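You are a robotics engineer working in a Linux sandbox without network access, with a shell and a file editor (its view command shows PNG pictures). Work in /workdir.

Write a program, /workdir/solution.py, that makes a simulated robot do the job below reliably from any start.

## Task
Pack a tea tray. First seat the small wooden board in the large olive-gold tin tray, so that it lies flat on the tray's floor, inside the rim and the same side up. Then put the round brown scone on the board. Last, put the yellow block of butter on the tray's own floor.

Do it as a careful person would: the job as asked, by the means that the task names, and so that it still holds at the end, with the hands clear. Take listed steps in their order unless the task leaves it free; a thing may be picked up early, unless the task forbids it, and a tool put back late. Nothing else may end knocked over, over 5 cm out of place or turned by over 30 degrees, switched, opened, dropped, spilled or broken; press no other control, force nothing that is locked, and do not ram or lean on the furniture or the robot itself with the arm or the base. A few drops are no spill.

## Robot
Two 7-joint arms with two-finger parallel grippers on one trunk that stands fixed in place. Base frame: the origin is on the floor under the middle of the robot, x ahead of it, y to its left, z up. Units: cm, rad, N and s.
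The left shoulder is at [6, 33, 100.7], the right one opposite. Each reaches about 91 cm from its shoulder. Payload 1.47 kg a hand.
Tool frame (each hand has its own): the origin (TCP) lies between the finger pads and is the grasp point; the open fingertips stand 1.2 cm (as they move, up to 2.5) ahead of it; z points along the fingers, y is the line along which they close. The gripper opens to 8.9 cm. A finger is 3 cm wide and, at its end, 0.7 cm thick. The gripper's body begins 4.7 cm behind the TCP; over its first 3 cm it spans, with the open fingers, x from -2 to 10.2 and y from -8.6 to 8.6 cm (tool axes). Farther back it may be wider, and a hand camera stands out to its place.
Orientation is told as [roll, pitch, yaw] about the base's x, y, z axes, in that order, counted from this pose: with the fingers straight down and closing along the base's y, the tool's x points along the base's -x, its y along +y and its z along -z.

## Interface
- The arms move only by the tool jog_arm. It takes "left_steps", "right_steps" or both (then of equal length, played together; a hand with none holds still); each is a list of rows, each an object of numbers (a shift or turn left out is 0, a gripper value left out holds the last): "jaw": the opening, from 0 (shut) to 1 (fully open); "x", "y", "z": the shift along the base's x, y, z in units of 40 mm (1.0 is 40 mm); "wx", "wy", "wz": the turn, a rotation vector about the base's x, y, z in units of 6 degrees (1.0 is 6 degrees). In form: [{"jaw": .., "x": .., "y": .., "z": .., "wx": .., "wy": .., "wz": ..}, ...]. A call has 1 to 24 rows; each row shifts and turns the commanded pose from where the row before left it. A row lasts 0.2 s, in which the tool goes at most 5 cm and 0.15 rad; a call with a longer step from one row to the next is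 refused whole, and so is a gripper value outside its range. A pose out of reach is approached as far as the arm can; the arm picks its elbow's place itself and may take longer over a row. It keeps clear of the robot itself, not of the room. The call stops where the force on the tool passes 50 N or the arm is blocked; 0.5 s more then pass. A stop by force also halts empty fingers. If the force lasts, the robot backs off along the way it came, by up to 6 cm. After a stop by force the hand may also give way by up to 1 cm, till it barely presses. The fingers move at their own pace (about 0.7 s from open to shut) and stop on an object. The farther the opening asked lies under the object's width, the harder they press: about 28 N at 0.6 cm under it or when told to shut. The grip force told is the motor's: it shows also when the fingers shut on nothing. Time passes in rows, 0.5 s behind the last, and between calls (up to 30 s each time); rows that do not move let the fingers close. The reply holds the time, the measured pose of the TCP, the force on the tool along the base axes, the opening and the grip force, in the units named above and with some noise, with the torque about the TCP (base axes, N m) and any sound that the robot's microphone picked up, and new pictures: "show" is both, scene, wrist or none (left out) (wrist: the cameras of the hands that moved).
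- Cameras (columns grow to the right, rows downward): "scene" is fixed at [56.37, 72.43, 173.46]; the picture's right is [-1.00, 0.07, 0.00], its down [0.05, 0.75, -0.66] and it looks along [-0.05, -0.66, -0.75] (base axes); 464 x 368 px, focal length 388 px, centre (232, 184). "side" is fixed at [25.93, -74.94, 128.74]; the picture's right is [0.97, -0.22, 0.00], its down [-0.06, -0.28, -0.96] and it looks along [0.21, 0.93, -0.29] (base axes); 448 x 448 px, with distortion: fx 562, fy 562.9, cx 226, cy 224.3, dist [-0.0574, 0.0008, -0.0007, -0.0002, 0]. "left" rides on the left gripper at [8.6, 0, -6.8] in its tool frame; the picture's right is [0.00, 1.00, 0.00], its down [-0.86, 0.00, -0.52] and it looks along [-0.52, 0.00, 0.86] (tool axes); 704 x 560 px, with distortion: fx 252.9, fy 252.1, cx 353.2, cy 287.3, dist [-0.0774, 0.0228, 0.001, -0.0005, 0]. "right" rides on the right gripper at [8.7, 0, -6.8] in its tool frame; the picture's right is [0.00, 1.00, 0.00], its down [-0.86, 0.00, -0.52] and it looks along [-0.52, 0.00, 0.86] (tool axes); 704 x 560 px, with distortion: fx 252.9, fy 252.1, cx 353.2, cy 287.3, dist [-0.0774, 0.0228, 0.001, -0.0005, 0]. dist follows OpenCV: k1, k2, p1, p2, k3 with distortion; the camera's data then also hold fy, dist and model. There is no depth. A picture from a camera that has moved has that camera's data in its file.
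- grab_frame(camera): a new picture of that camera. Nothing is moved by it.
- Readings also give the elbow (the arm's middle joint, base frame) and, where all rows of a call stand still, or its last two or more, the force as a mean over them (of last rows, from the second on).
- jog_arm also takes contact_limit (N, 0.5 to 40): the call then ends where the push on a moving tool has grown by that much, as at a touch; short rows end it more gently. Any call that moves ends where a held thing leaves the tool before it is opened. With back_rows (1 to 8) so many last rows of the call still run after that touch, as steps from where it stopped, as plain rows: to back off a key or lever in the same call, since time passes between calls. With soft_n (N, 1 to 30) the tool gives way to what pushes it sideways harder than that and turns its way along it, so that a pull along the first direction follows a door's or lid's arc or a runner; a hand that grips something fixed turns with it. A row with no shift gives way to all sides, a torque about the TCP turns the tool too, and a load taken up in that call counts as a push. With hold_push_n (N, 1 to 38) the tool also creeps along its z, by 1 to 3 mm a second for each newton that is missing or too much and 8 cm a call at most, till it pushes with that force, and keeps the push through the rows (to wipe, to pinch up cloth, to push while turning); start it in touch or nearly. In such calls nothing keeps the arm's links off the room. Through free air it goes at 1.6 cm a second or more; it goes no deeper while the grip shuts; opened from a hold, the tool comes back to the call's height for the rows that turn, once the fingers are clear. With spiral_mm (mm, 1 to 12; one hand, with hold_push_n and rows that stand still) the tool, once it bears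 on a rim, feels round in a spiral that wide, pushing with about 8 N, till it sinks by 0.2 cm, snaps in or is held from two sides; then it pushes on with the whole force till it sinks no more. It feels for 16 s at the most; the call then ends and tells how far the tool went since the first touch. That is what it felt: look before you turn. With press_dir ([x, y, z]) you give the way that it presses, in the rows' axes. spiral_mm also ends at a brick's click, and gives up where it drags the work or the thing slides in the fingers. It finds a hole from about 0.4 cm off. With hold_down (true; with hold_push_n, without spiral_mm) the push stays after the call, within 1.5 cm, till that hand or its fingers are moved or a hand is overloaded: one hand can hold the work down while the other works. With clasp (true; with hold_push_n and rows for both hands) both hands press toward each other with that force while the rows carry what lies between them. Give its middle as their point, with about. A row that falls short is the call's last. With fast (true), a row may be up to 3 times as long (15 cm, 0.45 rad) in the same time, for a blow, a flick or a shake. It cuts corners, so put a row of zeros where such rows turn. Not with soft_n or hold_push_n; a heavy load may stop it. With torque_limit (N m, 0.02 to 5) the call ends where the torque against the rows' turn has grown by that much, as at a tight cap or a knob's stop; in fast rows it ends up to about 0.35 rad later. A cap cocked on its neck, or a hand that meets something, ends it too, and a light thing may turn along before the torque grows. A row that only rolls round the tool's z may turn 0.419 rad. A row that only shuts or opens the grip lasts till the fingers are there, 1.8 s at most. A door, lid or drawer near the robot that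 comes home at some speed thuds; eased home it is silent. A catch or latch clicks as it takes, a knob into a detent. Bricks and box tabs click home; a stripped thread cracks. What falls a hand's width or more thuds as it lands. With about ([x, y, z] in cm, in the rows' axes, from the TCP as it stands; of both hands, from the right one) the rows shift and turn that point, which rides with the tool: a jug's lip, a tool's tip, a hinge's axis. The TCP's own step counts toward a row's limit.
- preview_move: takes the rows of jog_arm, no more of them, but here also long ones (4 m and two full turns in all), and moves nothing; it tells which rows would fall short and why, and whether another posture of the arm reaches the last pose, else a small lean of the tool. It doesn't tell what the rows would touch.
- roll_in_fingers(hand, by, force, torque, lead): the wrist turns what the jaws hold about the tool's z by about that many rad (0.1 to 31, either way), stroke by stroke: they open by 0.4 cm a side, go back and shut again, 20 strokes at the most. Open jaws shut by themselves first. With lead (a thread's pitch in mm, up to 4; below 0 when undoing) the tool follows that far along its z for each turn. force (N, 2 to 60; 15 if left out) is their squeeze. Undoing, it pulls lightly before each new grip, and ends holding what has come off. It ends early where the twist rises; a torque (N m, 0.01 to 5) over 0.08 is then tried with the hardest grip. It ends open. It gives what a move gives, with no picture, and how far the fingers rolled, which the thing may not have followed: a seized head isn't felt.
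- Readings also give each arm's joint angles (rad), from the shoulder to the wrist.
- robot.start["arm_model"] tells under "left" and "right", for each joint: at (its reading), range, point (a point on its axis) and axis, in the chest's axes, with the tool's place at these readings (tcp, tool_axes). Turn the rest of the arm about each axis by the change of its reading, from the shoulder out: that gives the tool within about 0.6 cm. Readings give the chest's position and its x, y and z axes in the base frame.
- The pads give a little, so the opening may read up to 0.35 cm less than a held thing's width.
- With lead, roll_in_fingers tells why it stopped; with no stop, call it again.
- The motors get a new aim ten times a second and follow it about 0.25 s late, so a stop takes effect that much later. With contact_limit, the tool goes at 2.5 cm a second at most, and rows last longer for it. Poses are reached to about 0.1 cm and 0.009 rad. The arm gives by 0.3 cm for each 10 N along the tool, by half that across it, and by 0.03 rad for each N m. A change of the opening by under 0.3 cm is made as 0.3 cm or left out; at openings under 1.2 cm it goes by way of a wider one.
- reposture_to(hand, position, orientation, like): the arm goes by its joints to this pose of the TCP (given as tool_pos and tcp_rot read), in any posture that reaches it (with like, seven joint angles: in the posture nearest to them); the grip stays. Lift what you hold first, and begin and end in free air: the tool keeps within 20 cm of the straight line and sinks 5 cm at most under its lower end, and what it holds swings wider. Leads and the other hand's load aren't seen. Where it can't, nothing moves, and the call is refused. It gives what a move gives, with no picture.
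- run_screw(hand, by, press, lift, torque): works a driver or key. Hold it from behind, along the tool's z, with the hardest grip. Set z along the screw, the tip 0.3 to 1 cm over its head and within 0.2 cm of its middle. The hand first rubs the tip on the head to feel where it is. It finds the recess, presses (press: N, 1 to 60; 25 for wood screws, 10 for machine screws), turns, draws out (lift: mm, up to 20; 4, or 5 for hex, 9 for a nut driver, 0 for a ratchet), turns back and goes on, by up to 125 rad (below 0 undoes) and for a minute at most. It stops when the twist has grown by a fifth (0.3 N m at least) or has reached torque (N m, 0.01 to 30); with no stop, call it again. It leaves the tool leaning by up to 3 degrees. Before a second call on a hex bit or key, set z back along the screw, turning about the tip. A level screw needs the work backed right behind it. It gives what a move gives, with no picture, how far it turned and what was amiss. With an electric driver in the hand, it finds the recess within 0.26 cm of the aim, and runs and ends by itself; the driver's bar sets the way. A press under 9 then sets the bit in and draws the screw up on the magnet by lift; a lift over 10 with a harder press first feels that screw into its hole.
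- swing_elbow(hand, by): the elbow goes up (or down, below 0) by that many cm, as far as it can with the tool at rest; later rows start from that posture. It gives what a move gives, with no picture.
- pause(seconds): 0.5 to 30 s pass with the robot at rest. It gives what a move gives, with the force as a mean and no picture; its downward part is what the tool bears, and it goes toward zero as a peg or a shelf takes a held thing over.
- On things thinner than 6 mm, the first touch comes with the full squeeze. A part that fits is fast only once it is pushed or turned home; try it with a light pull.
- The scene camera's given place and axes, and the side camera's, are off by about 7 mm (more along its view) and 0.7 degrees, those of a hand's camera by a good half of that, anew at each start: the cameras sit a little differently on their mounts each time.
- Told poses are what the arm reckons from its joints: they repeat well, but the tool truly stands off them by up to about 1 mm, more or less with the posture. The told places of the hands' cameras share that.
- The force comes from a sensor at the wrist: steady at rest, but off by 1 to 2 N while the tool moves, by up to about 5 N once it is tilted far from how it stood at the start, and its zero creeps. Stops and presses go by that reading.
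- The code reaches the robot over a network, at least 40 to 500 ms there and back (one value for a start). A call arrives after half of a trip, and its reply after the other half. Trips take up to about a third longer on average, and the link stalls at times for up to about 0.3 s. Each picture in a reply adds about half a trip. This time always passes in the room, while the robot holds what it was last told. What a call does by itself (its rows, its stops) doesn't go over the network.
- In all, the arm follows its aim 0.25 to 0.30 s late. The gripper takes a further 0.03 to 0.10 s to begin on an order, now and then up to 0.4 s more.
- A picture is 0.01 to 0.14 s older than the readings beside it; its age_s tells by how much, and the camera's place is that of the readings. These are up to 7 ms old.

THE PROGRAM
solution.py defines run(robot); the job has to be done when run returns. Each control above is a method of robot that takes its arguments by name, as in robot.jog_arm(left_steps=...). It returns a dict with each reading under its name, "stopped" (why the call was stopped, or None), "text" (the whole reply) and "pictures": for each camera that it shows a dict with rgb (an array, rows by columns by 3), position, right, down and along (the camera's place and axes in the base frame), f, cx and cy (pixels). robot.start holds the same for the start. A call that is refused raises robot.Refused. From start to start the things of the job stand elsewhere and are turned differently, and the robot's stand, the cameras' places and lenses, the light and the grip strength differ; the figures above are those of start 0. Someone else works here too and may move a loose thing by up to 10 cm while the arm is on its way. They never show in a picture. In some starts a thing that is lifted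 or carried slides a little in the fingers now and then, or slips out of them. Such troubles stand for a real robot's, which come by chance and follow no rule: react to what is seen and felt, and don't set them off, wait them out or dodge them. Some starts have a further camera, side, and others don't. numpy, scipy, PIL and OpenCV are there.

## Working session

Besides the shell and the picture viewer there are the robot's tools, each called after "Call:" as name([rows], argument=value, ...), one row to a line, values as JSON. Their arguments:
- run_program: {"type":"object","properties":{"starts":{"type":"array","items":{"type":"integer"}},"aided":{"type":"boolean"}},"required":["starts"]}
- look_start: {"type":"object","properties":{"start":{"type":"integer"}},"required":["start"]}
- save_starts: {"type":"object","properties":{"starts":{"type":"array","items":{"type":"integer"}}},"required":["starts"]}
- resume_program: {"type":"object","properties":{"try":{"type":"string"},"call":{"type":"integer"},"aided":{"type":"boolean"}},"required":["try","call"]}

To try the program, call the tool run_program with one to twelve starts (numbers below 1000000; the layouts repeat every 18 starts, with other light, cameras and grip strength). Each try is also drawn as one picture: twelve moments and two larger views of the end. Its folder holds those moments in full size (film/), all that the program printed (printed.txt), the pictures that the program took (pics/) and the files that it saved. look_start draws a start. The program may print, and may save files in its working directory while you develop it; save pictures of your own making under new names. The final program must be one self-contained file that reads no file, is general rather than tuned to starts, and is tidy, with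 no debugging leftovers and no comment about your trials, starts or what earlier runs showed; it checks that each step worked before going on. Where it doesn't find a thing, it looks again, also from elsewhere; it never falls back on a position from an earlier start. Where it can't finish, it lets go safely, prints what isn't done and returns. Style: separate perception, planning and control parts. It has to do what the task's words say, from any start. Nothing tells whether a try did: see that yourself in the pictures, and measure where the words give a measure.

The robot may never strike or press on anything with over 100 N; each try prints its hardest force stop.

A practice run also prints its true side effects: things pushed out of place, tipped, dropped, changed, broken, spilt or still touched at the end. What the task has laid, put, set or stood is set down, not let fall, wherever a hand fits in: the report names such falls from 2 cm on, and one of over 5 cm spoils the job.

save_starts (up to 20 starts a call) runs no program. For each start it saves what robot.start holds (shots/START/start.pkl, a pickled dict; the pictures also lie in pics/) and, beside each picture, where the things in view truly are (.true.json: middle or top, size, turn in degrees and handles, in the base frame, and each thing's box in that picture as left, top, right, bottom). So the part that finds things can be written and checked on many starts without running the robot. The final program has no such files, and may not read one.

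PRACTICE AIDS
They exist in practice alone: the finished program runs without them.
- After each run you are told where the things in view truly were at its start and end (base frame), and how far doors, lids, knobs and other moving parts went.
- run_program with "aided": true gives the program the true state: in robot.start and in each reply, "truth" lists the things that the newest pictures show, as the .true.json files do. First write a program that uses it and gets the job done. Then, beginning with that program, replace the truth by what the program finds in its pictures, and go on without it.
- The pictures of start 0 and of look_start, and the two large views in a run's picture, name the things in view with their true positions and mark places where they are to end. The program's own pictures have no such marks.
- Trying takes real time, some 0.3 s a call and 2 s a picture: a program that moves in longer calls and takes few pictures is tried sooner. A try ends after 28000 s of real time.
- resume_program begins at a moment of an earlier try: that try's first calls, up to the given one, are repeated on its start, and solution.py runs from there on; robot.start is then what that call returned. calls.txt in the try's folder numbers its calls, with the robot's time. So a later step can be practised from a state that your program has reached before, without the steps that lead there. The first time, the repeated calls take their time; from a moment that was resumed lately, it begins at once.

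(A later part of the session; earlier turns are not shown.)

```bash
cd /workdir; cat parts/20_perception.py
```

```text
# ======================================================================================
# Perception
# ======================================================================================

# Colours are told as hues: ln(red / green) and ln(green / blue), less those of the tray.
# Each row: the material, its two hues, their spreads and their correlation.
MATERIALS = [
    ("tray", 0.0, -0.003, 0.016, 0.028, 0.4),
    ("board", 0.13, 0.066, 0.018, 0.025, 0.5),
    ("butter", -0.028, 0.13, 0.018, 0.042, 0.4),
    ("scone", 0.22, 0.02, 0.045, 0.055, 0.6),
    ("scone", 0.05, -0.09, 0.04, 0.055, 0.85),
    ("worktop", -0.02, -0.275, 0.018, 0.027, 0.5),
    ("mat", -0.165, -0.01, 0.02, 0.035, 0.0),
]
TRAY_HUES = ((0.02, 0.32), (0.32, 0.64))
MAY_COVER = {"tray": ("board", "scone", "butter"), "board": ("scone", "butter"), "scone": (), "butter": ("board",)}
LEAST_SCORE = 0.4
CELL = 0.5


def materials_behind(name):
    return {row[0] for row in MATERIALS} - {name, *MAY_COVER[name]}


def ground_grid(centre, reach, level=WORKTOP, cell=CELL):
    """Points of a level square grid, indexed by x and then by y."""
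    steps = np.arange(-reach, reach + cell / 2, cell)
    x, y = np.meshgrid(centre[0] + steps, centre[1] + steps, indexing="ij")
    return np.dstack([x, y, np.full_like(x, level)])


def sample(image, pixels):
    pixels = np.asarray(pixels, np.float32)
    rows = pixels.reshape(len(pixels), -1, 2)
    return cv2.remap(image, rows, None, cv2.INTER_LINEAR).reshape(pixels.shape[:-1] + image.shape[2:])


class View:
    """A picture with its camera; once it is tinted, also the chance of each material at each pixel."""

    def __init__(self, picture):
        self.position = np.array(picture["position"], float)
        self.axes = np.array([picture["right"], picture["down"], picture["along"]], float)
        self.focal = np.array([picture["f"], picture.get("fy", picture["f"])])
        self.principal = np.array([picture["cx"], picture["cy"]])
        self.distortion = picture.get("dist", [0.0] * 5)
        self.logs = np.log(cv2.GaussianBlur(np.asarray(picture["rgb"], np.float32), (0, 0), 1.0) + 4)
        self.hues = -np.diff(self.logs, axis=2)
        self.chances = {}

    def normalised(self, points):
        local = (points - self.position) @ self.axes.T
        return np.clip(local[..., :2] / np.maximum(local[..., 2:], 1e-3), -5, 5)

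    def project(self, points):
        x, y = np.moveaxis(self.normalised(points), -1, 0)
        k1, k2, p1, p2, k3 = self.distortion
        square = x * x + y * y
        radial = 1 + square * (k1 + square * (k2 + square * k3))
        bent = np.stack([x * radial + 2 * p1 * x * y + p2 * (square + 2 * x * x),
                         y * radial + 2 * p2 * x * y + p1 * (square + 2 * y * y)], axis=-1)
        return np.where(square[..., None] < 9, bent * self.focal + self.principal, -1e3)

    def distance(self, point):
        return np.linalg.norm(point - self.position)

    def guess_tint(self, centre):
        """The tray's hues in this picture: those that, together with the worktop's, cover the most ground."""
        hues = sample(self.hues, self.project(ground_grid(centre, 50))).reshape(-1, 2)
        step = 0.005
        bins = np.arange(-0.2, 0.8, step)
        counts = ndimage.gaussian_filter(np.histogram2d(*hues[hues.any(axis=1)].T, bins=[bins, bins])[0], 3.0)
        worktop = next(row[1:3] for row in MATERIALS if row[0] == "worktop")
        beside = ndimage.shift(ndimage.maximum_filter(counts, 9), -np.array(worktop) / step, order=0)
        plausible = np.outer(*[(low < bins[:-1]) & (bins[:-1] < high) for low, high in TRAY_HUES])
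        return bins[np.array(np.unravel_index(np.argmax(counts * beside * plausible), counts.shape))] + step / 2

    def finger_symmetry(self, columns):
        """How well the dark fingertips of a hand's picture mirror each other about each of these columns."""
        tips = slice(int(0.6 * len(self.logs)), int(0.715 * len(self.logs)))
        borders = np.diff(np.clip((3.9 - self.logs[tips, :, 1]) / 0.6, 0, 1), axis=1)
        matches = -np.fft.irfft(np.sum(np.fft.rfft(borders, 2 * borders.shape[1], axis=1) ** 2, axis=0))
        return np.interp(columns, np.arange(len(matches)) / 2 + 0.5, matches) / (np.sum(borders ** 2) + 1)

    def classify(self, tint):
        red, yellow = np.moveaxis(self.hues - np.float32(tint), 2, 0)
        lit = np.clip(self.logs[..., 1] - 3.0, 0, 0.5) * 2
        densities = {}
        for name, red_hue, yellow_hue, red_spread, yellow_spread, link in MATERIALS:
            a, b = (red - red_hue) / red_spread, (yellow - yellow_hue) / yellow_spread
            squares = (a * a - 2 * link * a * b + b * b) / (1 - link ** 2)
            scale = red_spread * yellow_spread * (1 - link ** 2) ** 0.5
            densities[name] = densities.get(name, 0) + lit * (1 + squares / 8) ** -5 / scale
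        total = sum(densities.values()) + 5.0
        self.chances = {name: density / total for name, density in densities.items()}

    def chance(self, names, pixels):
        return sum(sample(self.chances[name], pixels) for name in names)


def hull_points(thing):
    """Points whose convex hull is the thing's shape."""
    rings = {"tray": [(TRAY_WALL, 0.0), (0.0, 0.9)], "board": [(0.0, 0.0), (0.0, 1.0)],
             "ramekin": [(0.0, 0.0), (0.0, 1.0)], "butter": [(0.1, 0.05), (0.1, 0.95)],
             "scone": [(0.5, 0.0), (0.0, 0.2), (0.0, 0.65), (0.6, 0.88), (2.0, 0.99)]}[thing.name]
    return transform(thing.pose, np.vstack([thing.outline(inset) + (height - 0.5) * thing.size[2] * UP
                                            for inset, height in rings]))


def silhouette(view, thing, count=80):
    """Points of the thing along its silhouette, their pixels and the outward normals there."""
    points = hull_points(thing)
    flat = view.normalised(points)
    loop = cv2.convexHull(flat.astype(np.float32), returnPoints=False)[:, 0]
    loop = np.append(loop, loop[0])
    lengths = np.append(0, np.cumsum(np.linalg.norm(np.diff(flat[loop], axis=0), axis=1)))
    marks = (np.arange(count) + 0.5) / count * lengths[-1]
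    here, ahead = (np.stack([np.interp(at, lengths, axis) for axis in points[loop].T], axis=1)
                   for at in (marks, marks + 1e-4 * lengths[-1]))
    pixels = view.project(here)
    along = unit(view.project(ahead) - pixels + 1e-9)
    return here, pixels, along[:, ::-1] * [1, -1]


def find_borders(view, name, pixels, normals, reach):
    """How many pixels out along each normal the material ends, and how clearly it does."""
    half = max(3, int(reach / 4))
    steps = np.arange(-int(reach) - half, int(reach) + half + 1)
    profiles = view.chance([name], pixels[:, None] + steps[:, None] * normals[:, None])
    taps = np.arange(-half, half + 1)
    kernel = -np.sign(taps) * (half + 1 - np.abs(taps))
    contrast = ndimage.correlate1d(profiles, kernel / kernel.clip(0).sum(), axis=1)[:, half:-half]
    steps = steps[half:-half]
    rated = contrast * (1 - 0.4 * (steps / reach) ** 2)
    peak = (np.abs(steps - steps[rated.argmax(axis=1)][:, None]) <= 2) * contrast.clip(1e-3) ** 4
    return peak @ steps / peak.sum(axis=1), rated.max(axis=1).clip(0)


def agreement(view, thing, tolerance):
    """The share of the thing's silhouette that the picture bears out, less the share that it belies."""
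    _, pixels, normals = silhouette(view, thing)
    offsets, clarity = find_borders(view, thing.name, pixels, normals, 2 * tolerance + 2)
    borne = (clarity > 0.35) & (np.abs(offsets) < tolerance)
    inside, outside = pixels - (tolerance + 2) * normals, pixels + (tolerance + 2) * normals
    belied = (view.chance(materials_behind(thing.name), inside) > 0.6) | (view.chance([thing.name], outside) > 0.6)
    return borne.mean() - (belied & ~borne).mean()


def inner_pixels(view, thing):
    """Pixels spread over the thing's silhouette, short of its border."""
    points = silhouette(view, thing, 24)[0]
    return view.project(thing.centre + np.array([0.3, 0.55, 0.75])[:, None, None] * (points - thing.centre))


def foreign_share(view, thing):
    """The share of the thing's silhouette in which a material shows that ought to be hidden by it."""
    return view.chance(materials_behind(thing.name), inner_pixels(view, thing)).mean()


def fit(view, thing, reach=2.5):
    """Shift and turn the thing till its silhouette lies on the borders of its material.

    Its height and the borders' blur may give a little during the fit, as the camera's place is not exact.
    """
    scale = view.focal[0] / view.distance(thing.centre)
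    stiffness = scale ** 2 * np.array([0.05, 0.05, 2.5, 0.02, 6.0])
    level = thing.centre[2]
    for span in np.maximum(reach * scale * np.array([1, 1, 0.6, 0.35, 0.2, 0.2]), 4):
        points, pixels, normals = silhouette(view, thing)
        offsets, clarity = find_borders(view, thing.name, pixels, normals, span)
        motions = [*np.eye(3), np.cross(UP, points - thing.centre) / thing.size[0] * (thing.name != "scone")]
        slopes = np.stack([np.sum((view.project(points + 0.01 * motion) - pixels) * normals, axis=1) / 0.01
                           for motion in motions] + [np.full(len(points), scale)], axis=1)
        pull, step = stiffness * [0, 0, level - thing.centre[2], 0, 0], np.zeros(5)
        for _ in range(3):
            weights = clarity ** 2 / (1 + ((offsets - slopes @ step) / (0.35 * span)) ** 2) ** 2
            step = np.linalg.solve((slopes.T * weights) @ slopes + np.diag(stiffness),
                                   slopes.T @ (weights * offsets) + pull)
        thing = replace(thing, pose=advanced(thing.pose, step[:3], step[3] / thing.size[0] * UP))
    score = agreement(view, thing, 1.5 + 0.3 * scale) - foreign_share(view, thing)
    return Thing(thing.name, shifted(thing.pose, (level - thing.centre[2]) * UP), score)


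def search(view, name, level, centre, reach, count=3):
    """The likeliest places of a thing resting on a level, each fitted, within reach of a centre."""
    model = Thing.resting(name, (0, 0), 0.0, level)
    margin = np.ceil(np.hypot(*model.size[:2]) / 2 + 4)
    grid, patch = ground_grid(centre, reach + margin, model.centre[2]), ground_grid((0, 0), margin)
    pixels = view.project(grid)
    own = view.chance([name], pixels)
    evidence = own - 0.5 * view.chance(materials_behind(name), pixels)
    yaws = [0.0] if name == "scone" else np.arange(18) * np.pi / 18
    ratings = []
    for yaw in yaws:
        beyond = Thing.resting(name, (0, 0), yaw, level).plan_distance(patch) - 0.3 * model.size[2]
        core, ring = np.float32(beyond < -0.3 * model.size[2]), np.float32((beyond > 0.5) & (beyond < 2.5))
        ratings.append(cv2.matchTemplate(evidence, core / core.sum(), cv2.TM_CCORR)
                       - cv2.matchTemplate(own, ring / ring.sum(), cv2.TM_CCORR))
    best, turns = np.max(ratings, axis=0), np.argmax(ratings, axis=0)
    peaks = np.argwhere((best == ndimage.maximum_filter(best, 11)) & (best > 0.2))
    peaks = sorted(map(tuple, peaks), key=lambda peak: -best[peak])[:count]
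    return [fit(view, Thing.resting(name, centre[:2] - reach + CELL * np.array(peak), yaws[turns[peak]], level))
            for peak in peaks]


def support_level(view, thing, things):
    """The height of what lies under a thing's middle."""
    for name, rise in (("ramekin", SIZES["ramekin"][2]), ("board", SIZES["board"][2]), ("tray", TRAY_FLOOR)):
        under = things.get(name)
        if under and name != thing.name and under.foot < thing.foot + 0.8 and under.plan_distance(thing.centre) < 0:
            if under.foot + rise < thing.foot + 1.5:
                return under.foot + rise
    around = view.project(transform(thing.pose, thing.outline(-1.5) - thing.size[2] / 2 * UP))
    on_mat = thing.name != "tray" and view.chance(["mat"], around).mean() > view.chance(["worktop"], around).mean()
    return WORKTOP + MAT_THICKNESS * on_mat


def locate(name, views, things, centre, reach):
    """The thing as the best of the views shows it within reach of a centre, or None."""
    levels = [WORKTOP + TRAY_FLOOR] + [WORKTOP + SIZES["ramekin"][2]] * (name == "board")
    found = [(thing.score - 0.005 * view.distance(thing.centre), thing, view)
             for view, level in product(views, levels) for thing in search(view, name, level, centre, reach)]
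    for _, thing, view in sorted(found, key=lambda entry: -entry[0])[:2]:
        level = thing.foot if thing.foot > WORKTOP + 2 else support_level(view, thing, things)
        thing = fit(view, Thing.resting(name, thing.centre, thing.yaw, level), 1.5)
        if thing.score > LEAST_SCORE:
            return thing
    return None


def find_edges(views, things):
    """The worktop's straight edges toward the robot, the front one first."""
    centre, reach = things["tray"].centre, 60
    grid = ground_grid(centre, reach)
    maps = []
    for view in views:
        pixels = view.project(grid)
        colours = sample(cv2.GaussianBlur(view.logs, (0, 0), 1.2), pixels)
        clear = 1 - view.chance(["tray", "board", "mat"], pixels)
        maps.append((colours, np.dstack([view.chance(["worktop"], pixels), clear * (colours[..., 0] > 1)])))
    lines = []
    for angle in np.arctan2(centre[1], centre[0]) + np.radians(np.arange(-70, 70.1, 1)):
        inward, upright = heading(angle), cv2.getRotationMatrix2D((reach / CELL,) * 2, -np.degrees(angle), 1)
        evidence = 0
        for pair in maps:
            colours, (worktop, clear) = (cv2.warpAffine(pair[0], upright, grid.shape[:2]),
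                                         np.moveaxis(cv2.warpAffine(pair[1], upright, grid.shape[:2]), 2, 0))
            change = np.abs(colours - np.roll(colours, -2, axis=0)).max(axis=2)
            evidence = np.maximum(evidence, np.clip(change / 0.05 - 0.8, 0, 1) * np.roll(clear, 2, axis=0)
                                  * np.roll(worktop, -2, axis=0) * np.roll(worktop, -4, axis=0))
        lengths = CELL * evidence.sum(axis=1)
        offsets = centre @ inward - reach + CELL * np.arange(len(lengths))
        nearest = min(thing.centre @ inward for thing in things.values())
        lengths[(offsets > nearest - 3) | (offsets < nearest - 30)] = 0
        lines.append((lengths.max(), Edge(inward, offsets[lengths.argmax()])))
    edges = []
    for length, edge in sorted(lines, key=lambda line: -line[0]):
        if length > 18 and all(edge.inward @ other.inward < np.cos(0.5) for other in edges):
            edges.append(edge)
    return sorted(edges, key=lambda edge: -edge.offset)


class Clutter:
    """Whatever else stands on the worktop: all the space over it that no view has shown to be empty."""
    REACH, HEIGHT, HEADROOM = 70, 22, 12

    def __init__(self, centre):
        ground = ground_grid(centre, self.REACH, WORKTOP + 0.5, 1.0)
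        self.voxels = ground[:, :, None] + np.arange(self.HEIGHT)[:, None] * UP
        self.empty = np.zeros(self.voxels.shape[:3], bool)
        self.distances = None

    def carve(self, view, things):
        clear = np.uint8(sum(view.chances[name] for name in ("worktop", "mat", "tray")) > 0.5)
        for thing in things.values():
            _, pixels, normals = silhouette(view, thing)
            pixels = pixels + normals * view.focal[0] / view.distance(thing.centre)
            if pixels.min() > -900:
                cv2.fillPoly(clear, [np.int32(pixels.round())], 1)
        steep = unit(view.position - self.voxels)[..., 2] > 0.5
        self.empty |= steep & (sample(clear, view.project(self.voxels)) > 0)

    def update(self, edge_distance):
        standing = ndimage.binary_opening(~self.empty[..., 0] & (edge_distance(self.voxels[:, :, 0]) < -1), np.ones((3, 3)))
        filled = np.logical_and.accumulate(~self.empty, axis=2) & standing[..., None]
        filled = np.pad(filled, [(0, 0), (0, 0), (0, self.HEADROOM)])
        self.distances = np.where(filled, 0.5 - ndimage.distance_transform_edt(filled),
                                  ndimage.distance_transform_edt(~filled) - 0.5)

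    def distance(self, points):
        places = np.moveaxis(points - self.voxels[0, 0, 0], -1, 0)
        return ndimage.map_coordinates(self.distances, places, order=1, mode="nearest")


class Eyes:
    """Makes views of pictures, and learns each camera's tint and how a hand's camera sits on its mount."""
    SHIFTS, FINGER_DEPTH = np.arange(-25, 25.1, 0.5), 10.5

    def __init__(self):
        self.tints, self.symmetries = {}, {}

    def view(self, camera, picture, centre):
        view = View(picture)
        if camera in ("left", "right"):
            symmetry = view.finger_symmetry(view.principal[0] + self.SHIFTS).clip(0) ** 2
            self.symmetries[camera] = self.symmetries.get(camera, 0) + symmetry
            shift = self.SHIFTS[np.argmax((self.symmetries[camera] + 0.05) * np.exp(-(self.SHIFTS / 25) ** 2))]
            view.position -= shift / view.focal[0] * self.FINGER_DEPTH * view.axes[0]
        tint = self.tints[camera] if camera in self.tints else view.guess_tint(centre)
        view.classify(tint)
        if camera not in self.tints:
            tray = locate("tray", [view], {}, centre, 55)
            if tray and tray.score > 0.6:
                pixels = inner_pixels(view, tray)
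                self.tints[camera] = np.median(sample(view.hues, pixels)[view.chance(["tray"], pixels) > 0.5], axis=0)
                view.classify(self.tints[camera])
        return view
```

```bash
cd /workdir; cat parts/30_planning.py parts/35_moves.py
```

```text
# ======================================================================================
# Planning
# ======================================================================================

def linkage_angle(opening):
    return np.interp(opening, [0.0, 1.5, 3.0, 4.5, 6.0, 7.5, FULL_OPENING], [0.85, 0.72, 0.59, 0.46, 0.32, 0.16, 0.0])


def fingertip_reach(opening):
    """How far the fingertips stand ahead of the TCP."""
    angle = linkage_angle(opening)
    return 3.55 * np.sin(angle) + 4.2 * np.cos(angle) - 3.0


def hand_spheres(opening):
    """Rows of x, y, z and radius that cover the hand, in the tool frame."""
    angle, tip, side = linkage_angle(opening), fingertip_reach(opening), opening / 2
    knuckle = (3.5 + 4.1 * np.cos(angle) - 2.0 * np.sin(angle), -9.1 + 4.1 * np.sin(angle) + 2.0 * np.cos(angle))
    half = [(1.15, side + 0.35, tip - 0.35, 0.4), (-1.15, side + 0.35, tip - 0.35, 0.4),
            (0.8, side + 0.5, tip - 2.5, 0.9), (-0.8, side + 0.5, tip - 2.5, 0.9),
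            (0.0, side + 2.2, tip - 5.4, 1.4), (0.0, *knuckle, 1.2),
            (0.0, 2.9, -7.0, 2.6), (0.0, 1.8, -11.0, 3.7)]
    middle = [(9.0, 0.0, -7.8, 3.0), (5.5, 0.0, -10.0, 1.8), (-4.0, 0.0, -10.0, 2.9),
              (0.0, 0.0, -16.0, 4.8), (0.0, 0.0, -21.0, 4.8), (0.0, 0.0, -25.0, 5.2)]
    return np.array(half + [(x, -y, z, r) for x, y, z, r in half] + middle)


def load_spheres(thing):
    """Rows of x, y, z and radius that cover a carried thing, in its own frame."""
    if thing.name == "scone":
        return np.array([(1.6 * x, 1.6 * y, -0.5, 1.9) for x, y in [(1, 0), (-1, 0), (0, 1), (0, -1)]])
    radius = thing.size[2] / 2
    xs, ys = (np.linspace(-half, half, int(half / 2) + 2) for half in thing.size[:2] / 2 - 0.7 * radius)
    return np.array([(x, y, 0.0, radius) for x, y in product(xs, ys)])


class Arm:
    """The kinematics of one arm, for many postures at once."""
    LEVER = 30.0
    LINK_RADII = np.array([6.5, 6.5, 6.0, 6.0, 5.5, 5.5, 5.5, 5.0, 5.0])

    def __init__(self, start, side):
        model = start["arm_model"][side]
        chest = make_pose(start["chest position"], np.transpose(start["chest axes"]))
        self.zero = np.array(model["at"])
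        self.low, self.high = np.transpose(model["range"])
        self.points = transform(chest, np.array(model["point"]))
        self.axes = unit(np.array(model["axis"]) @ chest[:3, :3].T)
        self.tool = chest @ make_pose(model["tcp"], np.transpose(model["tool_axes"]))
        self.shoulder = self.points[0]

    def forward(self, joints):
        """The tool's poses, and a point on each joint's axis with that axis."""
        count = len(joints)
        rotation, offset = np.tile(np.eye(3), (count, 1, 1)), np.zeros((count, 3))
        points, axes = np.empty((count, 7, 3)), np.empty((count, 7, 3))
        for i, (point, axis) in enumerate(zip(self.points, self.axes)):
            points[:, i], axes[:, i] = rotation @ point + offset, rotation @ axis
            angle, cross = (joints[:, i] - self.zero[i])[:, None, None], np.cross(np.eye(3), axis)
            rotation = rotation @ (np.eye(3) + np.sin(angle) * cross + (1 - np.cos(angle)) * (cross @ cross))
            offset = points[:, i] - rotation @ point
        carrier = np.tile(np.eye(4), (count, 1, 1))
        carrier[:, :3, :3], carrier[:, :3, 3] = rotation, offset
        return carrier @ self.tool, points, axes

    def solve(self, goals, joints, rounds):
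        """Go toward the goals by least joint motion, as the robot does; tell which were reached."""
        for _ in range(rounds):
            tool, points, axes = self.forward(joints)
            shift, spin = difference(tool, goals)
            error = np.hstack([shift / self.LEVER, spin])
            size = np.linalg.norm(error, axis=1, keepdims=True)
            jacobian = np.concatenate([np.cross(axes, tool[:, None, :3, 3] - points) / self.LEVER, axes], axis=2)
            normal = np.swapaxes(jacobian, 1, 2) @ jacobian + 1e-3 * np.eye(6)
            step = jacobian @ np.linalg.solve(normal, (error / np.maximum(1, size / 0.5))[..., None])
            joints = np.clip(joints + step[..., 0], self.low + 0.06, self.high - 0.06)
        return joints, size[:, 0] < 0.01

    def spheres(self, joints, opening):
        """The tool's poses, and the centres and radii of spheres that cover the arm and the hand."""
        tool, points, axes = self.forward(joints)
        shoulder, upper, elbow, wrist = (points[:, i] for i in (1, 2, 3, 4))
        bend = wrist + axes[:, 4] * np.sum((elbow - wrist) * axes[:, 4], axis=1, keepdims=True)
        links = [(shoulder + upper) / 2, upper, elbow + 3.5 * axes[:, 3], elbow - 3.5 * axes[:, 3],
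                 0.75 * bend + 0.25 * wrist, (bend + wrist) / 2, 0.25 * bend + 0.75 * wrist,
                 wrist + 3.5 * axes[:, 5], wrist - 3.5 * axes[:, 5]]
        hand = hand_spheres(opening)
        centres = np.concatenate([np.stack(links, axis=1), transform(tool, hand[:, :3])], axis=1)
        return tool, centres, np.concatenate([self.LINK_RADII, hand[:, 3]])

    def strain(self, joints):
        """A cost for postures near a joint's end, with the elbow folded tight or stretched."""
        room = np.minimum(joints - self.low, self.high - joints)
        elbow = np.maximum(joints[:, 3] - 2.5, 0) + np.maximum(0.6 - joints[:, 3], 0)
        return 40 * np.sum(np.maximum(0.35 - room, 0) ** 2, axis=1) + 25 * elbow ** 2


class Room:
    """What an arm has to keep clear of, as costs that rise from 0 at the wanted gap to 10 at a touch."""

    def __init__(self, scene, other_arm, ignore=()):
        self.front = scene.edges[0]
        self.other_centres, self.other_radii = other_arm
        self.grounds = [(scene.edge_distance, WORKTOP, 0.3, 10.0)]
        self.solids = [(scene.clutter_distance, WORKTOP + CLUTTER_HEIGHT, 2.0, 2.0)]
        for name, thing in scene.things.items():
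            if name == "tray":
                self.grounds.append((thing.plan_distance, scene.tray_floor, 0.3, 10.0))
                self.solids.append((lambda points, tray=thing: np.abs(tray.plan_distance(points) + TRAY_WALL / 2)
                                    - TRAY_WALL / 2, thing.top, 0.9, 10.0))
            elif name not in ignore:
                self.solids.append((thing.plan_distance, thing.top, 0.9, 10.0))

    @staticmethod
    def _cost(gaps, wanted, weight):
        return weight * np.maximum(1 - gaps / wanted, 0) ** 2

    def _prism_costs(self, prisms, centres, radii):
        total = np.zeros(len(centres))
        for plan_distance, top, wanted, weight in prisms:
            near = centres[..., 2] - radii < top + wanted
            points = centres[near]
            beside, above = plan_distance(points), points[:, 2] - top
            gaps = np.full(near.shape, np.inf)
            gaps[near] = np.hypot(np.maximum(beside, 0), np.maximum(above, 0)) + np.minimum(np.maximum(beside, above), 0)
            total += self._cost((gaps - radii).min(axis=1), wanted, weight)
        return total

    def load_cost(self, centres, radii):
        return self._prism_costs(self.solids, centres, radii)

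    def arm_cost(self, centres, radii):
        total = self._prism_costs(self.grounds + self.solids, centres, radii)
        centres, radii = centres[:, radii > 2.8], radii[radii > 2.8]
        before, under = CUPBOARD_SETBACK - self.front.depth(centres), WORKTOP + CUPBOARD_RISE - centres[..., 2]
        gaps = np.hypot(np.maximum(before, 0), np.maximum(under, 0)) + np.minimum(np.maximum(before, under), 0)
        total += self._cost((gaps - radii).min(axis=1), 4.0, 10.0)
        gaps = np.full(before.shape, np.inf)
        for centre, radius in zip(self.other_centres, self.other_radii):
            gaps = np.minimum(gaps, np.linalg.norm(centres - centre, axis=-1) - radius)
        return total + self._cost((gaps - radii).min(axis=1), 6.0, 10.0)


@dataclass
class Options:
    """Alternatives for one arm, each with its cost, first and last posture, and its row in a list of poses."""
    cost: np.ndarray
    first: np.ndarray
    last: np.ndarray
    row: np.ndarray

    def take(self, index):
        return Options(self.cost[index], self.first[index], self.last[index], self.row[index])

    def best(self, count):
        """The cheapest options, of each row no more than three, and those in clearly different postures."""
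        kept = []
        for index in np.argsort(self.cost):
            twins = [other for other in kept if self.row[other] == self.row[index]]
            if len(twins) < 3 and all(np.abs(self.last[other] - self.last[index]).max() > 0.5 for other in twins):
                kept.append(index)
            if len(kept) == count:
                break
        return self.take(kept)


class Planner:
    """Chooses postures and paths for one arm by playing them through on its model."""
    TOO_COSTLY = 16.0

    def __init__(self, arm, joints, room, random):
        self.arm, self.joints, self.room, self.random = arm, joints, room, random

    def posture_cost(self, joints, opening, load=None):
        tool, centres, radii = self.arm.spheres(joints, opening)
        cost = self.arm.strain(joints) + self.room.arm_cost(centres, radii)
        from_column = centres[:, 6:] - self.arm.shoulder
        from_column[..., 2] = np.maximum(from_column[..., 2] - 4, 0)
        cost += 0.15 * np.maximum(14 - (np.linalg.norm(from_column, axis=-1) - radii[6:]).min(axis=1), 0) ** 2
        cost += 0.04 * np.maximum(self.arm.shoulder[2] + 18 - centres[:, 1, 2], 0)
        if load is not None:
            cost += self.room.load_cost(transform(tool, load[..., :3]), load[..., 3])
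        return cost

    def postures(self, goals, costs, opening, keep):
        """The best postures that put the tool at any of the goals."""
        row = np.repeat(np.arange(len(goals)), max(6, 1500 // len(goals)))
        seeds = self.joints + self.random.normal(size=(len(row), 7)) * self.random.uniform(0.1, 1.2, (len(row), 1))
        seeds[:, 6] = self.random.uniform(-2.8, 2.8, len(row))
        joints, reached = self.arm.solve(goals[row], np.clip(seeds, self.arm.low, self.arm.high), 30)
        travel = np.abs(joints - self.joints) @ [0.12, 0.12, 0.12, 0.1, 0.1, 0.1, 0.05]
        cost = np.where(reached, costs[row] + travel + self.posture_cost(joints, opening), np.inf)
        return Options(cost, joints, joints, row).best(keep)

    def follow(self, joints, legs, opening, load=None):
        """The cost and the last postures of straight tool paths through the poses of the legs."""
        worst, travel = self.posture_cost(joints, opening, load), np.zeros(len(joints))
        start = self.arm.forward(joints)[0]
        for goal in legs:
            shift, spin = difference(start, goal)
            steps = 1 + int(max(np.linalg.norm(shift, axis=1).max() / 3, np.linalg.norm(spin, axis=1).max() / 0.25))
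            for part in np.arange(1, steps + 1) / steps:
                moved, reached = self.arm.solve(advanced(start, part * shift, part * spin), joints, 3)
                travel += np.linalg.norm(moved - joints, axis=1)
                joints = moved
                worst = np.maximum(worst, np.where(reached, self.posture_cost(joints, opening, load), np.inf))
            start = goal
        return worst + 0.25 * travel, joints

    def transit(self, goal, opening):
        """Postures that lead through free air to the goal, by way of one more if need be."""
        count = 300
        ways = np.where(self.random.random((count, 1)) < 0.5, self.joints, goal)
        ways = ways + (((self.joints + goal) / 2 - ways) * self.random.random((count, 1))
                       + self.random.normal(size=(count, 7)) * self.random.uniform(0.05, 0.6, (count, 1)))
        ways[0] = (self.joints + goal) / 2
        ways = np.clip(ways, self.arm.low + 0.2, self.arm.high - 0.2)
        cost = np.zeros(count)
        for end, part in product((self.joints, goal), np.linspace(0.06, 1, 16)):
            between = end + part * (ways - end)
            tool, centres, radii = self.arm.spheres(between, opening)
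            berth = self.room.arm_cost(centres, radii + 3 * min(1.0, 2 * part))
            cost = np.maximum(cost, self.posture_cost(between, opening) + 0.02 * np.minimum(berth, 200))
        cost += 0.4 * (np.linalg.norm(ways - self.joints, axis=1) + np.linalg.norm(ways - goal, axis=1))
        best = np.argmin(cost)
        return [ways[best], goal], cost[best]


def sighting_pose(camera_mount, camera, direction, roll):
    """The tool's pose with its camera at a place, seeing along a direction well clear of the fingers."""
    sight = axes_from([-0.28, 0.0, 0.96], np.array([1.0, 0.0, 0.0]))
    rotation = axes_from(direction, heading(roll)) @ sight.T
    return make_pose(camera - rotation @ camera_mount, rotation)


def viewing_poses(camera_mount, target, distance, side=None):
    """Tool poses from which the hand's camera sees the target, with their costs.

    With a side (a direction from the target), a slanting and upright view from there is asked for.
    """
    poses, costs = [], []
    bearings = np.arange(8) * np.pi / 4 + (0.0 if side is None else np.arctan2(side[1], side[0]))
    for slant, bearing, roll in product(np.radians([6, 18, 30, 42]), bearings, bearings):
        away = np.sin(slant) * heading(bearing) + np.cos(slant) * UP
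        poses.append(sighting_pose(camera_mount, target + distance * away, -away, roll))
        if side is None:
            costs.append(4 * slant ** 2)
        else:
            costs.append(10 * np.sum((away - unit(0.35 * side + UP)) ** 2) + 4 * (1 + heading(roll) @ side))
    return np.array(poses), np.array(costs)


def parking_poses(camera_mount, shoulder, target):
    """Tool poses out to the arm's own side from which its camera watches the target, with their costs."""
    poses, costs = [], []
    for bearing, reach, roll in product(np.radians([-20, 0, 20, 40, 60, 80]), (34, 42), np.arange(8) * np.pi / 4):
        camera = shoulder + reach * heading(bearing * np.sign(shoulder[1])) + 27 * UP
        direction = unit(target - camera)
        poses.append(sighting_pose(camera_mount, camera, direction - 0.15 * UP, roll))
        costs.append(0.004 * (np.linalg.norm(target - camera) - 58) ** 2 + 0.5 * (1 - heading(roll) @ direction))
    return np.array(poses), np.array(costs)


@dataclass(frozen=True)
class Grasp:
    """A way to take a thing: the tool's poses on the way in and once it holds, and the thing in the tool frame."""
    cost: float
    opening: float
    width: float
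    ready: np.ndarray
    entered: np.ndarray
    closed: np.ndarray
    held: np.ndarray


def food_grasps(thing):
    """Grasps from above, tilted about the line along which the fingers close."""
    if thing.name == "scone":
        across = [(angle, thing.size[1], 0.0) for angle in np.arange(16) * np.pi / 8]
        leans = [0.0]
    else:
        across = [(thing.yaw + quarter * np.pi / 2, thing.size[quarter % 2], 0.0 if quarter % 2 else 7.0)
                  for quarter in range(4)]
        leans = np.radians([0, -5, 5, -10, 10])
    grasps = []
    for (angle, width, cost), tilt, lean in product(across, np.radians(np.arange(-50, 51, 10)), leans):
        opening = min(FULL_OPENING, width + 2.2)
        level = turn(UP, angle - np.pi / 2) @ turn([0, 1, 0], tilt) @ FINGERS_DOWN
        rotation = turn(heading(angle - np.pi / 2), lean) @ level
        droop = (fingertip_reach(width - 0.7) * np.cos(tilt) + FINGER_HALF_WIDTH * abs(np.sin(tilt))
                 + (opening / 2 + 0.6) * abs(np.sin(lean)))
        place = thing.centre - 0.7 * rotation[:, 2]
        place[2] = thing.foot + 0.45 + droop
        tool = make_pose(place, rotation)
        held = np.linalg.inv(make_pose(place, level)) @ thing.pose
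        grasps.append(Grasp(cost + 1.5 * tilt ** 2 + 130 * lean ** 2, opening, width,
                            backed(shifted(tool, 3 * UP), 4.0), tool, tool, held))
    return grasps


def pad_pose(tip, direction, slope, opening, upper):
    """The tool's pose with the face of its lower pad ending at tip and sloping down along direction.

    upper is 1 where the tool's y axis points up, else -1.
    """
    z = np.cos(slope) * direction - np.sin(slope) * UP
    normal = np.sin(slope) * direction + np.cos(slope) * UP
    rotation = axes_from(z, upper * np.cross(normal, z))
    return make_pose(tip - fingertip_reach(opening) * z + opening / 2 * normal, rotation)


def board_pinches(board):
    """Pinches on the board's faces, over a long edge and beside whatever it rests on."""
    length, width, thickness = board.size
    depth, opening, grasps = 3.4, 4.6, []
    for end, side, upper, slope in product((1, -1), (1, -1), (1, -1), np.radians([0, 8, 16, 24])):
        along, direction = board.pose[:3, 0], -side * board.pose[:3, 1]
        edge = board.centre + end * (length / 2 - 1.7) * along - width / 2 * direction - thickness / 2 * UP
        down = np.cos(slope) * direction - np.sin(slope) * UP
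        gap = max(0.5, (opening - thickness) / 2 - 1.2 * depth * np.sin(slope))
        entered = pad_pose(edge + depth * down - gap * UP, direction, slope, opening, upper)
        raised = edge + (width - 0.7) * (direction - down)
        closed = pad_pose(raised + depth * down, direction, slope, thickness, upper)
        level = pad_pose(edge + depth * direction, direction, 0.0, thickness, upper)
        grasps.append(Grasp(12 * slope, opening, thickness, backed(entered, 7.0), entered, closed,
                            np.linalg.inv(level) @ board.pose))
    return grasps


BOARD_SLOPE = np.radians(29)


def board_seats(scene, held):
    """Tool poses that would hold the board flat on the tray's floor, to one side, with their costs."""
    tray, poses, costs = scene.things["tray"], [], []
    for quarter, margin, aside in product(range(4), (4.5, 6.0), (-1.5, 0.0, 1.5)):
        yaw = tray.yaw + quarter * np.pi / 2
        board = Thing.resting("board", tray.centre, yaw, scene.tray_floor)
        tool = board.pose @ np.linalg.inv(held)
        room = tray.size[(quarter + 1) % 2] / 2 - TRAY_WALL - board.size[1] / 2
        poses.append(shifted(tool, (room - margin) * tool[:3, 2] + aside * heading(yaw)))
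        costs.append(0.3 * abs(aside) + 0.2 * (margin - 4.5))
    return np.array(poses), np.array(costs)


def board_landing(flat, held, floor):
    """From the pose that would hold the board flat: the pose with its far edge alone on the floor."""
    direction, width = flat[:3, 2], SIZES["board"][1]
    centre = (flat @ held)[:3, 3]
    far_edge = np.array([*(centre + width / 2 * direction)[:2], floor])
    rotation = turn(np.cross(UP, direction), BOARD_SLOPE)
    return make_pose(far_edge + rotation @ (flat[:3, 3] - far_edge), rotation @ flat[:3, :3])


def board_release(landed, floor):
    """Poses and openings that lower the board's near edge on the lower pad and draw that pad out."""
    thickness = SIZES["board"][2]
    upper = np.sign(landed[2, 1])
    direction = unit(landed[:3, 2] * [1, 1, 0])
    tip = landed[:3, 3] + fingertip_reach(thickness) * landed[:3, 2] - upper * thickness / 2 * landed[:3, 1]
    drop = tip[2] - (floor + 1.0)
    stages = [(0.0, 0.0, 30, 1.6), (0.6, 0.45 * drop, 36, 2.4), (1.1, drop, 43, 3.2),
              (6.0, drop + 0.1, 48, 3.2), (8.5, drop - 6.0, 48, 3.2)]
    poses = [pad_pose(tip - back * direction - down * UP, direction, np.radians(slope), opening, upper)
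             for back, down, slope, opening in stages]
    return poses, [stage[3] for stage in stages]


def food_places(scene, name):
    """Poses for the scone on the board or for the butter on the tray's free floor, with their costs."""
    tray, board = scene.things["tray"], scene.things["board"]
    spots = []
    if name == "scone":
        spots = [(Thing.resting(name, board.centre, yaw, board.top), 0.0) for yaw in np.arange(24) * np.pi / 12]
    else:
        for x, y, yaw in product(np.arange(-12, 12.1, 2), np.arange(-10, 10.1, 2), np.arange(12) * np.pi / 6):
            spot = Thing.resting(name, transform(tray.pose, np.array([[x, y, 0.0]]))[0], tray.yaw + yaw, scene.tray_floor)
            corners = transform(spot.pose, spot.outline())
            rim = np.concatenate([corners, (corners + np.roll(corners, 1, axis=0)) / 2])
            margin = min(-tray.plan_distance(rim).max() - TRAY_WALL, board.plan_distance(rim).min())
            if margin > 1.0:
                spots.append((spot, 0.6 * max(4.0 - margin, 0) ** 2))
    if not spots:
        raise Trouble(f"there is no free place for the {name}")
    return np.array([spot.pose for spot, _ in spots]), np.array([cost for _, cost in spots])


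def carrying_ways(starts, goals, lift, detour):
    """The legs of carries: straight up, level by way of a point beside the middle, and over the goal."""
    height = np.maximum(starts[:, 2, 3], goals[:, 2, 3]) + lift
    lifted = shifted(starts, (height - starts[:, 2, 3])[:, None] * UP)
    over = shifted(goals, (height - goals[:, 2, 3])[:, None] * UP)
    shift, spin = difference(lifted, over)
    between = advanced(lifted, shift / 2 + detour[:, None] * unit(np.cross(UP, shift) + 1e-9), spin / 2)
    return [lifted, between, over]



def set_downs(scene, name, grasp, places):
    """The tool's poses that set a held thing down at its goal, with their costs."""
    if name == "board":
        return board_seats(scene, grasp.held)
    return places[0] @ np.linalg.inv(grasp.held), places[1]


def plan_carries(planner, scene, name, grasps, options, keep):
    """For grasps made in the options' last postures: ways to carry the thing, and the legs of each."""
    places = None if name == "board" else food_places(scene, name)
    rows, goals, costs = [], [], []
    for index, grasp in enumerate(grasps):
        poses, cost = set_downs(scene, name, grasp, places)
        spin = np.linalg.norm(difference(grasp.closed, poses)[1], axis=1)
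        stretch = np.maximum(np.linalg.norm(poses[:, :3, 3] - planner.arm.shoulder, axis=1) - 60, 0)
        chosen = np.argsort(cost + 0.5 * spin + 0.1 * stretch + planner.random.random(len(cost)))[:keep]
        rows += [index] * len(chosen)
        goals += list(poses[chosen])
        costs += list(cost[chosen])
    lifts, detours = ((1.2, 3.0), (0,)) if name == "board" else ((2.6, 5.5, 9.0), (0, -5, 5, -10, 10))
    index, lift, detour = np.transpose(list(product(range(len(rows)), lifts, detours)))
    rows, goals, costs = (np.array(values)[index.astype(int)] for values in (rows, goals, costs))
    held = np.array([grasp.held for grasp in grasps])[rows]
    legs = carrying_ways(np.array([grasp.closed for grasp in grasps])[rows], goals, lift, detour)
    spheres = load_spheres(scene.things[name])
    load = np.dstack([transform(held, spheres[:, :3]), np.tile(spheres[:, 3], (len(held), 1))])
    width = max(grasp.width for grasp in grasps)
    rise, joints = planner.follow(options.last[rows], legs[:1], width)
    carry, joints = planner.follow(joints, legs[1:], width, load)
    if name == "board":
        goals = np.array([board_landing(goal, one, scene.tray_floor) for goal, one in zip(goals, held)])
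        releases = np.array([board_release(goal, scene.tray_floor)[0] for goal in goals])
        landing, joints = planner.follow(joints, [goals], width)
        joints = planner.arm.solve(releases[:, 2], joints, 5)[0]
        landing = np.maximum(landing, planner.follow(joints, [releases[:, 3], releases[:, 4]], 3.2)[0])
    else:
        landing = planner.follow(joints, [goals], min(FULL_OPENING, width + 1.4))[0]
    total = options.cost[rows] + costs + 0.35 * lift + 0.08 * np.abs(detour) + 0.5 * (rise + carry + landing)
    return Options(total, options.first[rows], joints, rows), np.stack([*legs, goals], axis=1)


def plan_grasps(planner, scene, name):
    """All grasps of a thing, and the options that serve best to take it and to carry it to its goal."""
    thing = scene.things[name]
    grasps = board_pinches(thing) if name == "board" else food_grasps(thing)
    entered, ready = np.array([grasp.entered for grasp in grasps]), np.array([grasp.ready for grasp in grasps])
    costs, openings = np.transpose([(grasp.cost, grasp.opening) for grasp in grasps])
    found = []
    for opening in np.unique(openings):
        rows = np.flatnonzero(openings == opening)
        there = planner.postures(entered[rows], costs[rows], opening, 60)
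        way_in, first = planner.follow(there.last, [ready[rows[there.row]]], opening)
        found.append((there.cost + 0.5 * way_in, first, there.last, rows[there.row]))
    options = Options(*map(np.concatenate, zip(*found))).best(16)
    carries, _ = plan_carries(planner, scene, name, [grasps[row] for row in options.row], options, 8)
    options.cost = np.array([carries.cost[carries.row == index].min() for index in range(len(options.row))])
    return grasps, options.best(4)
```

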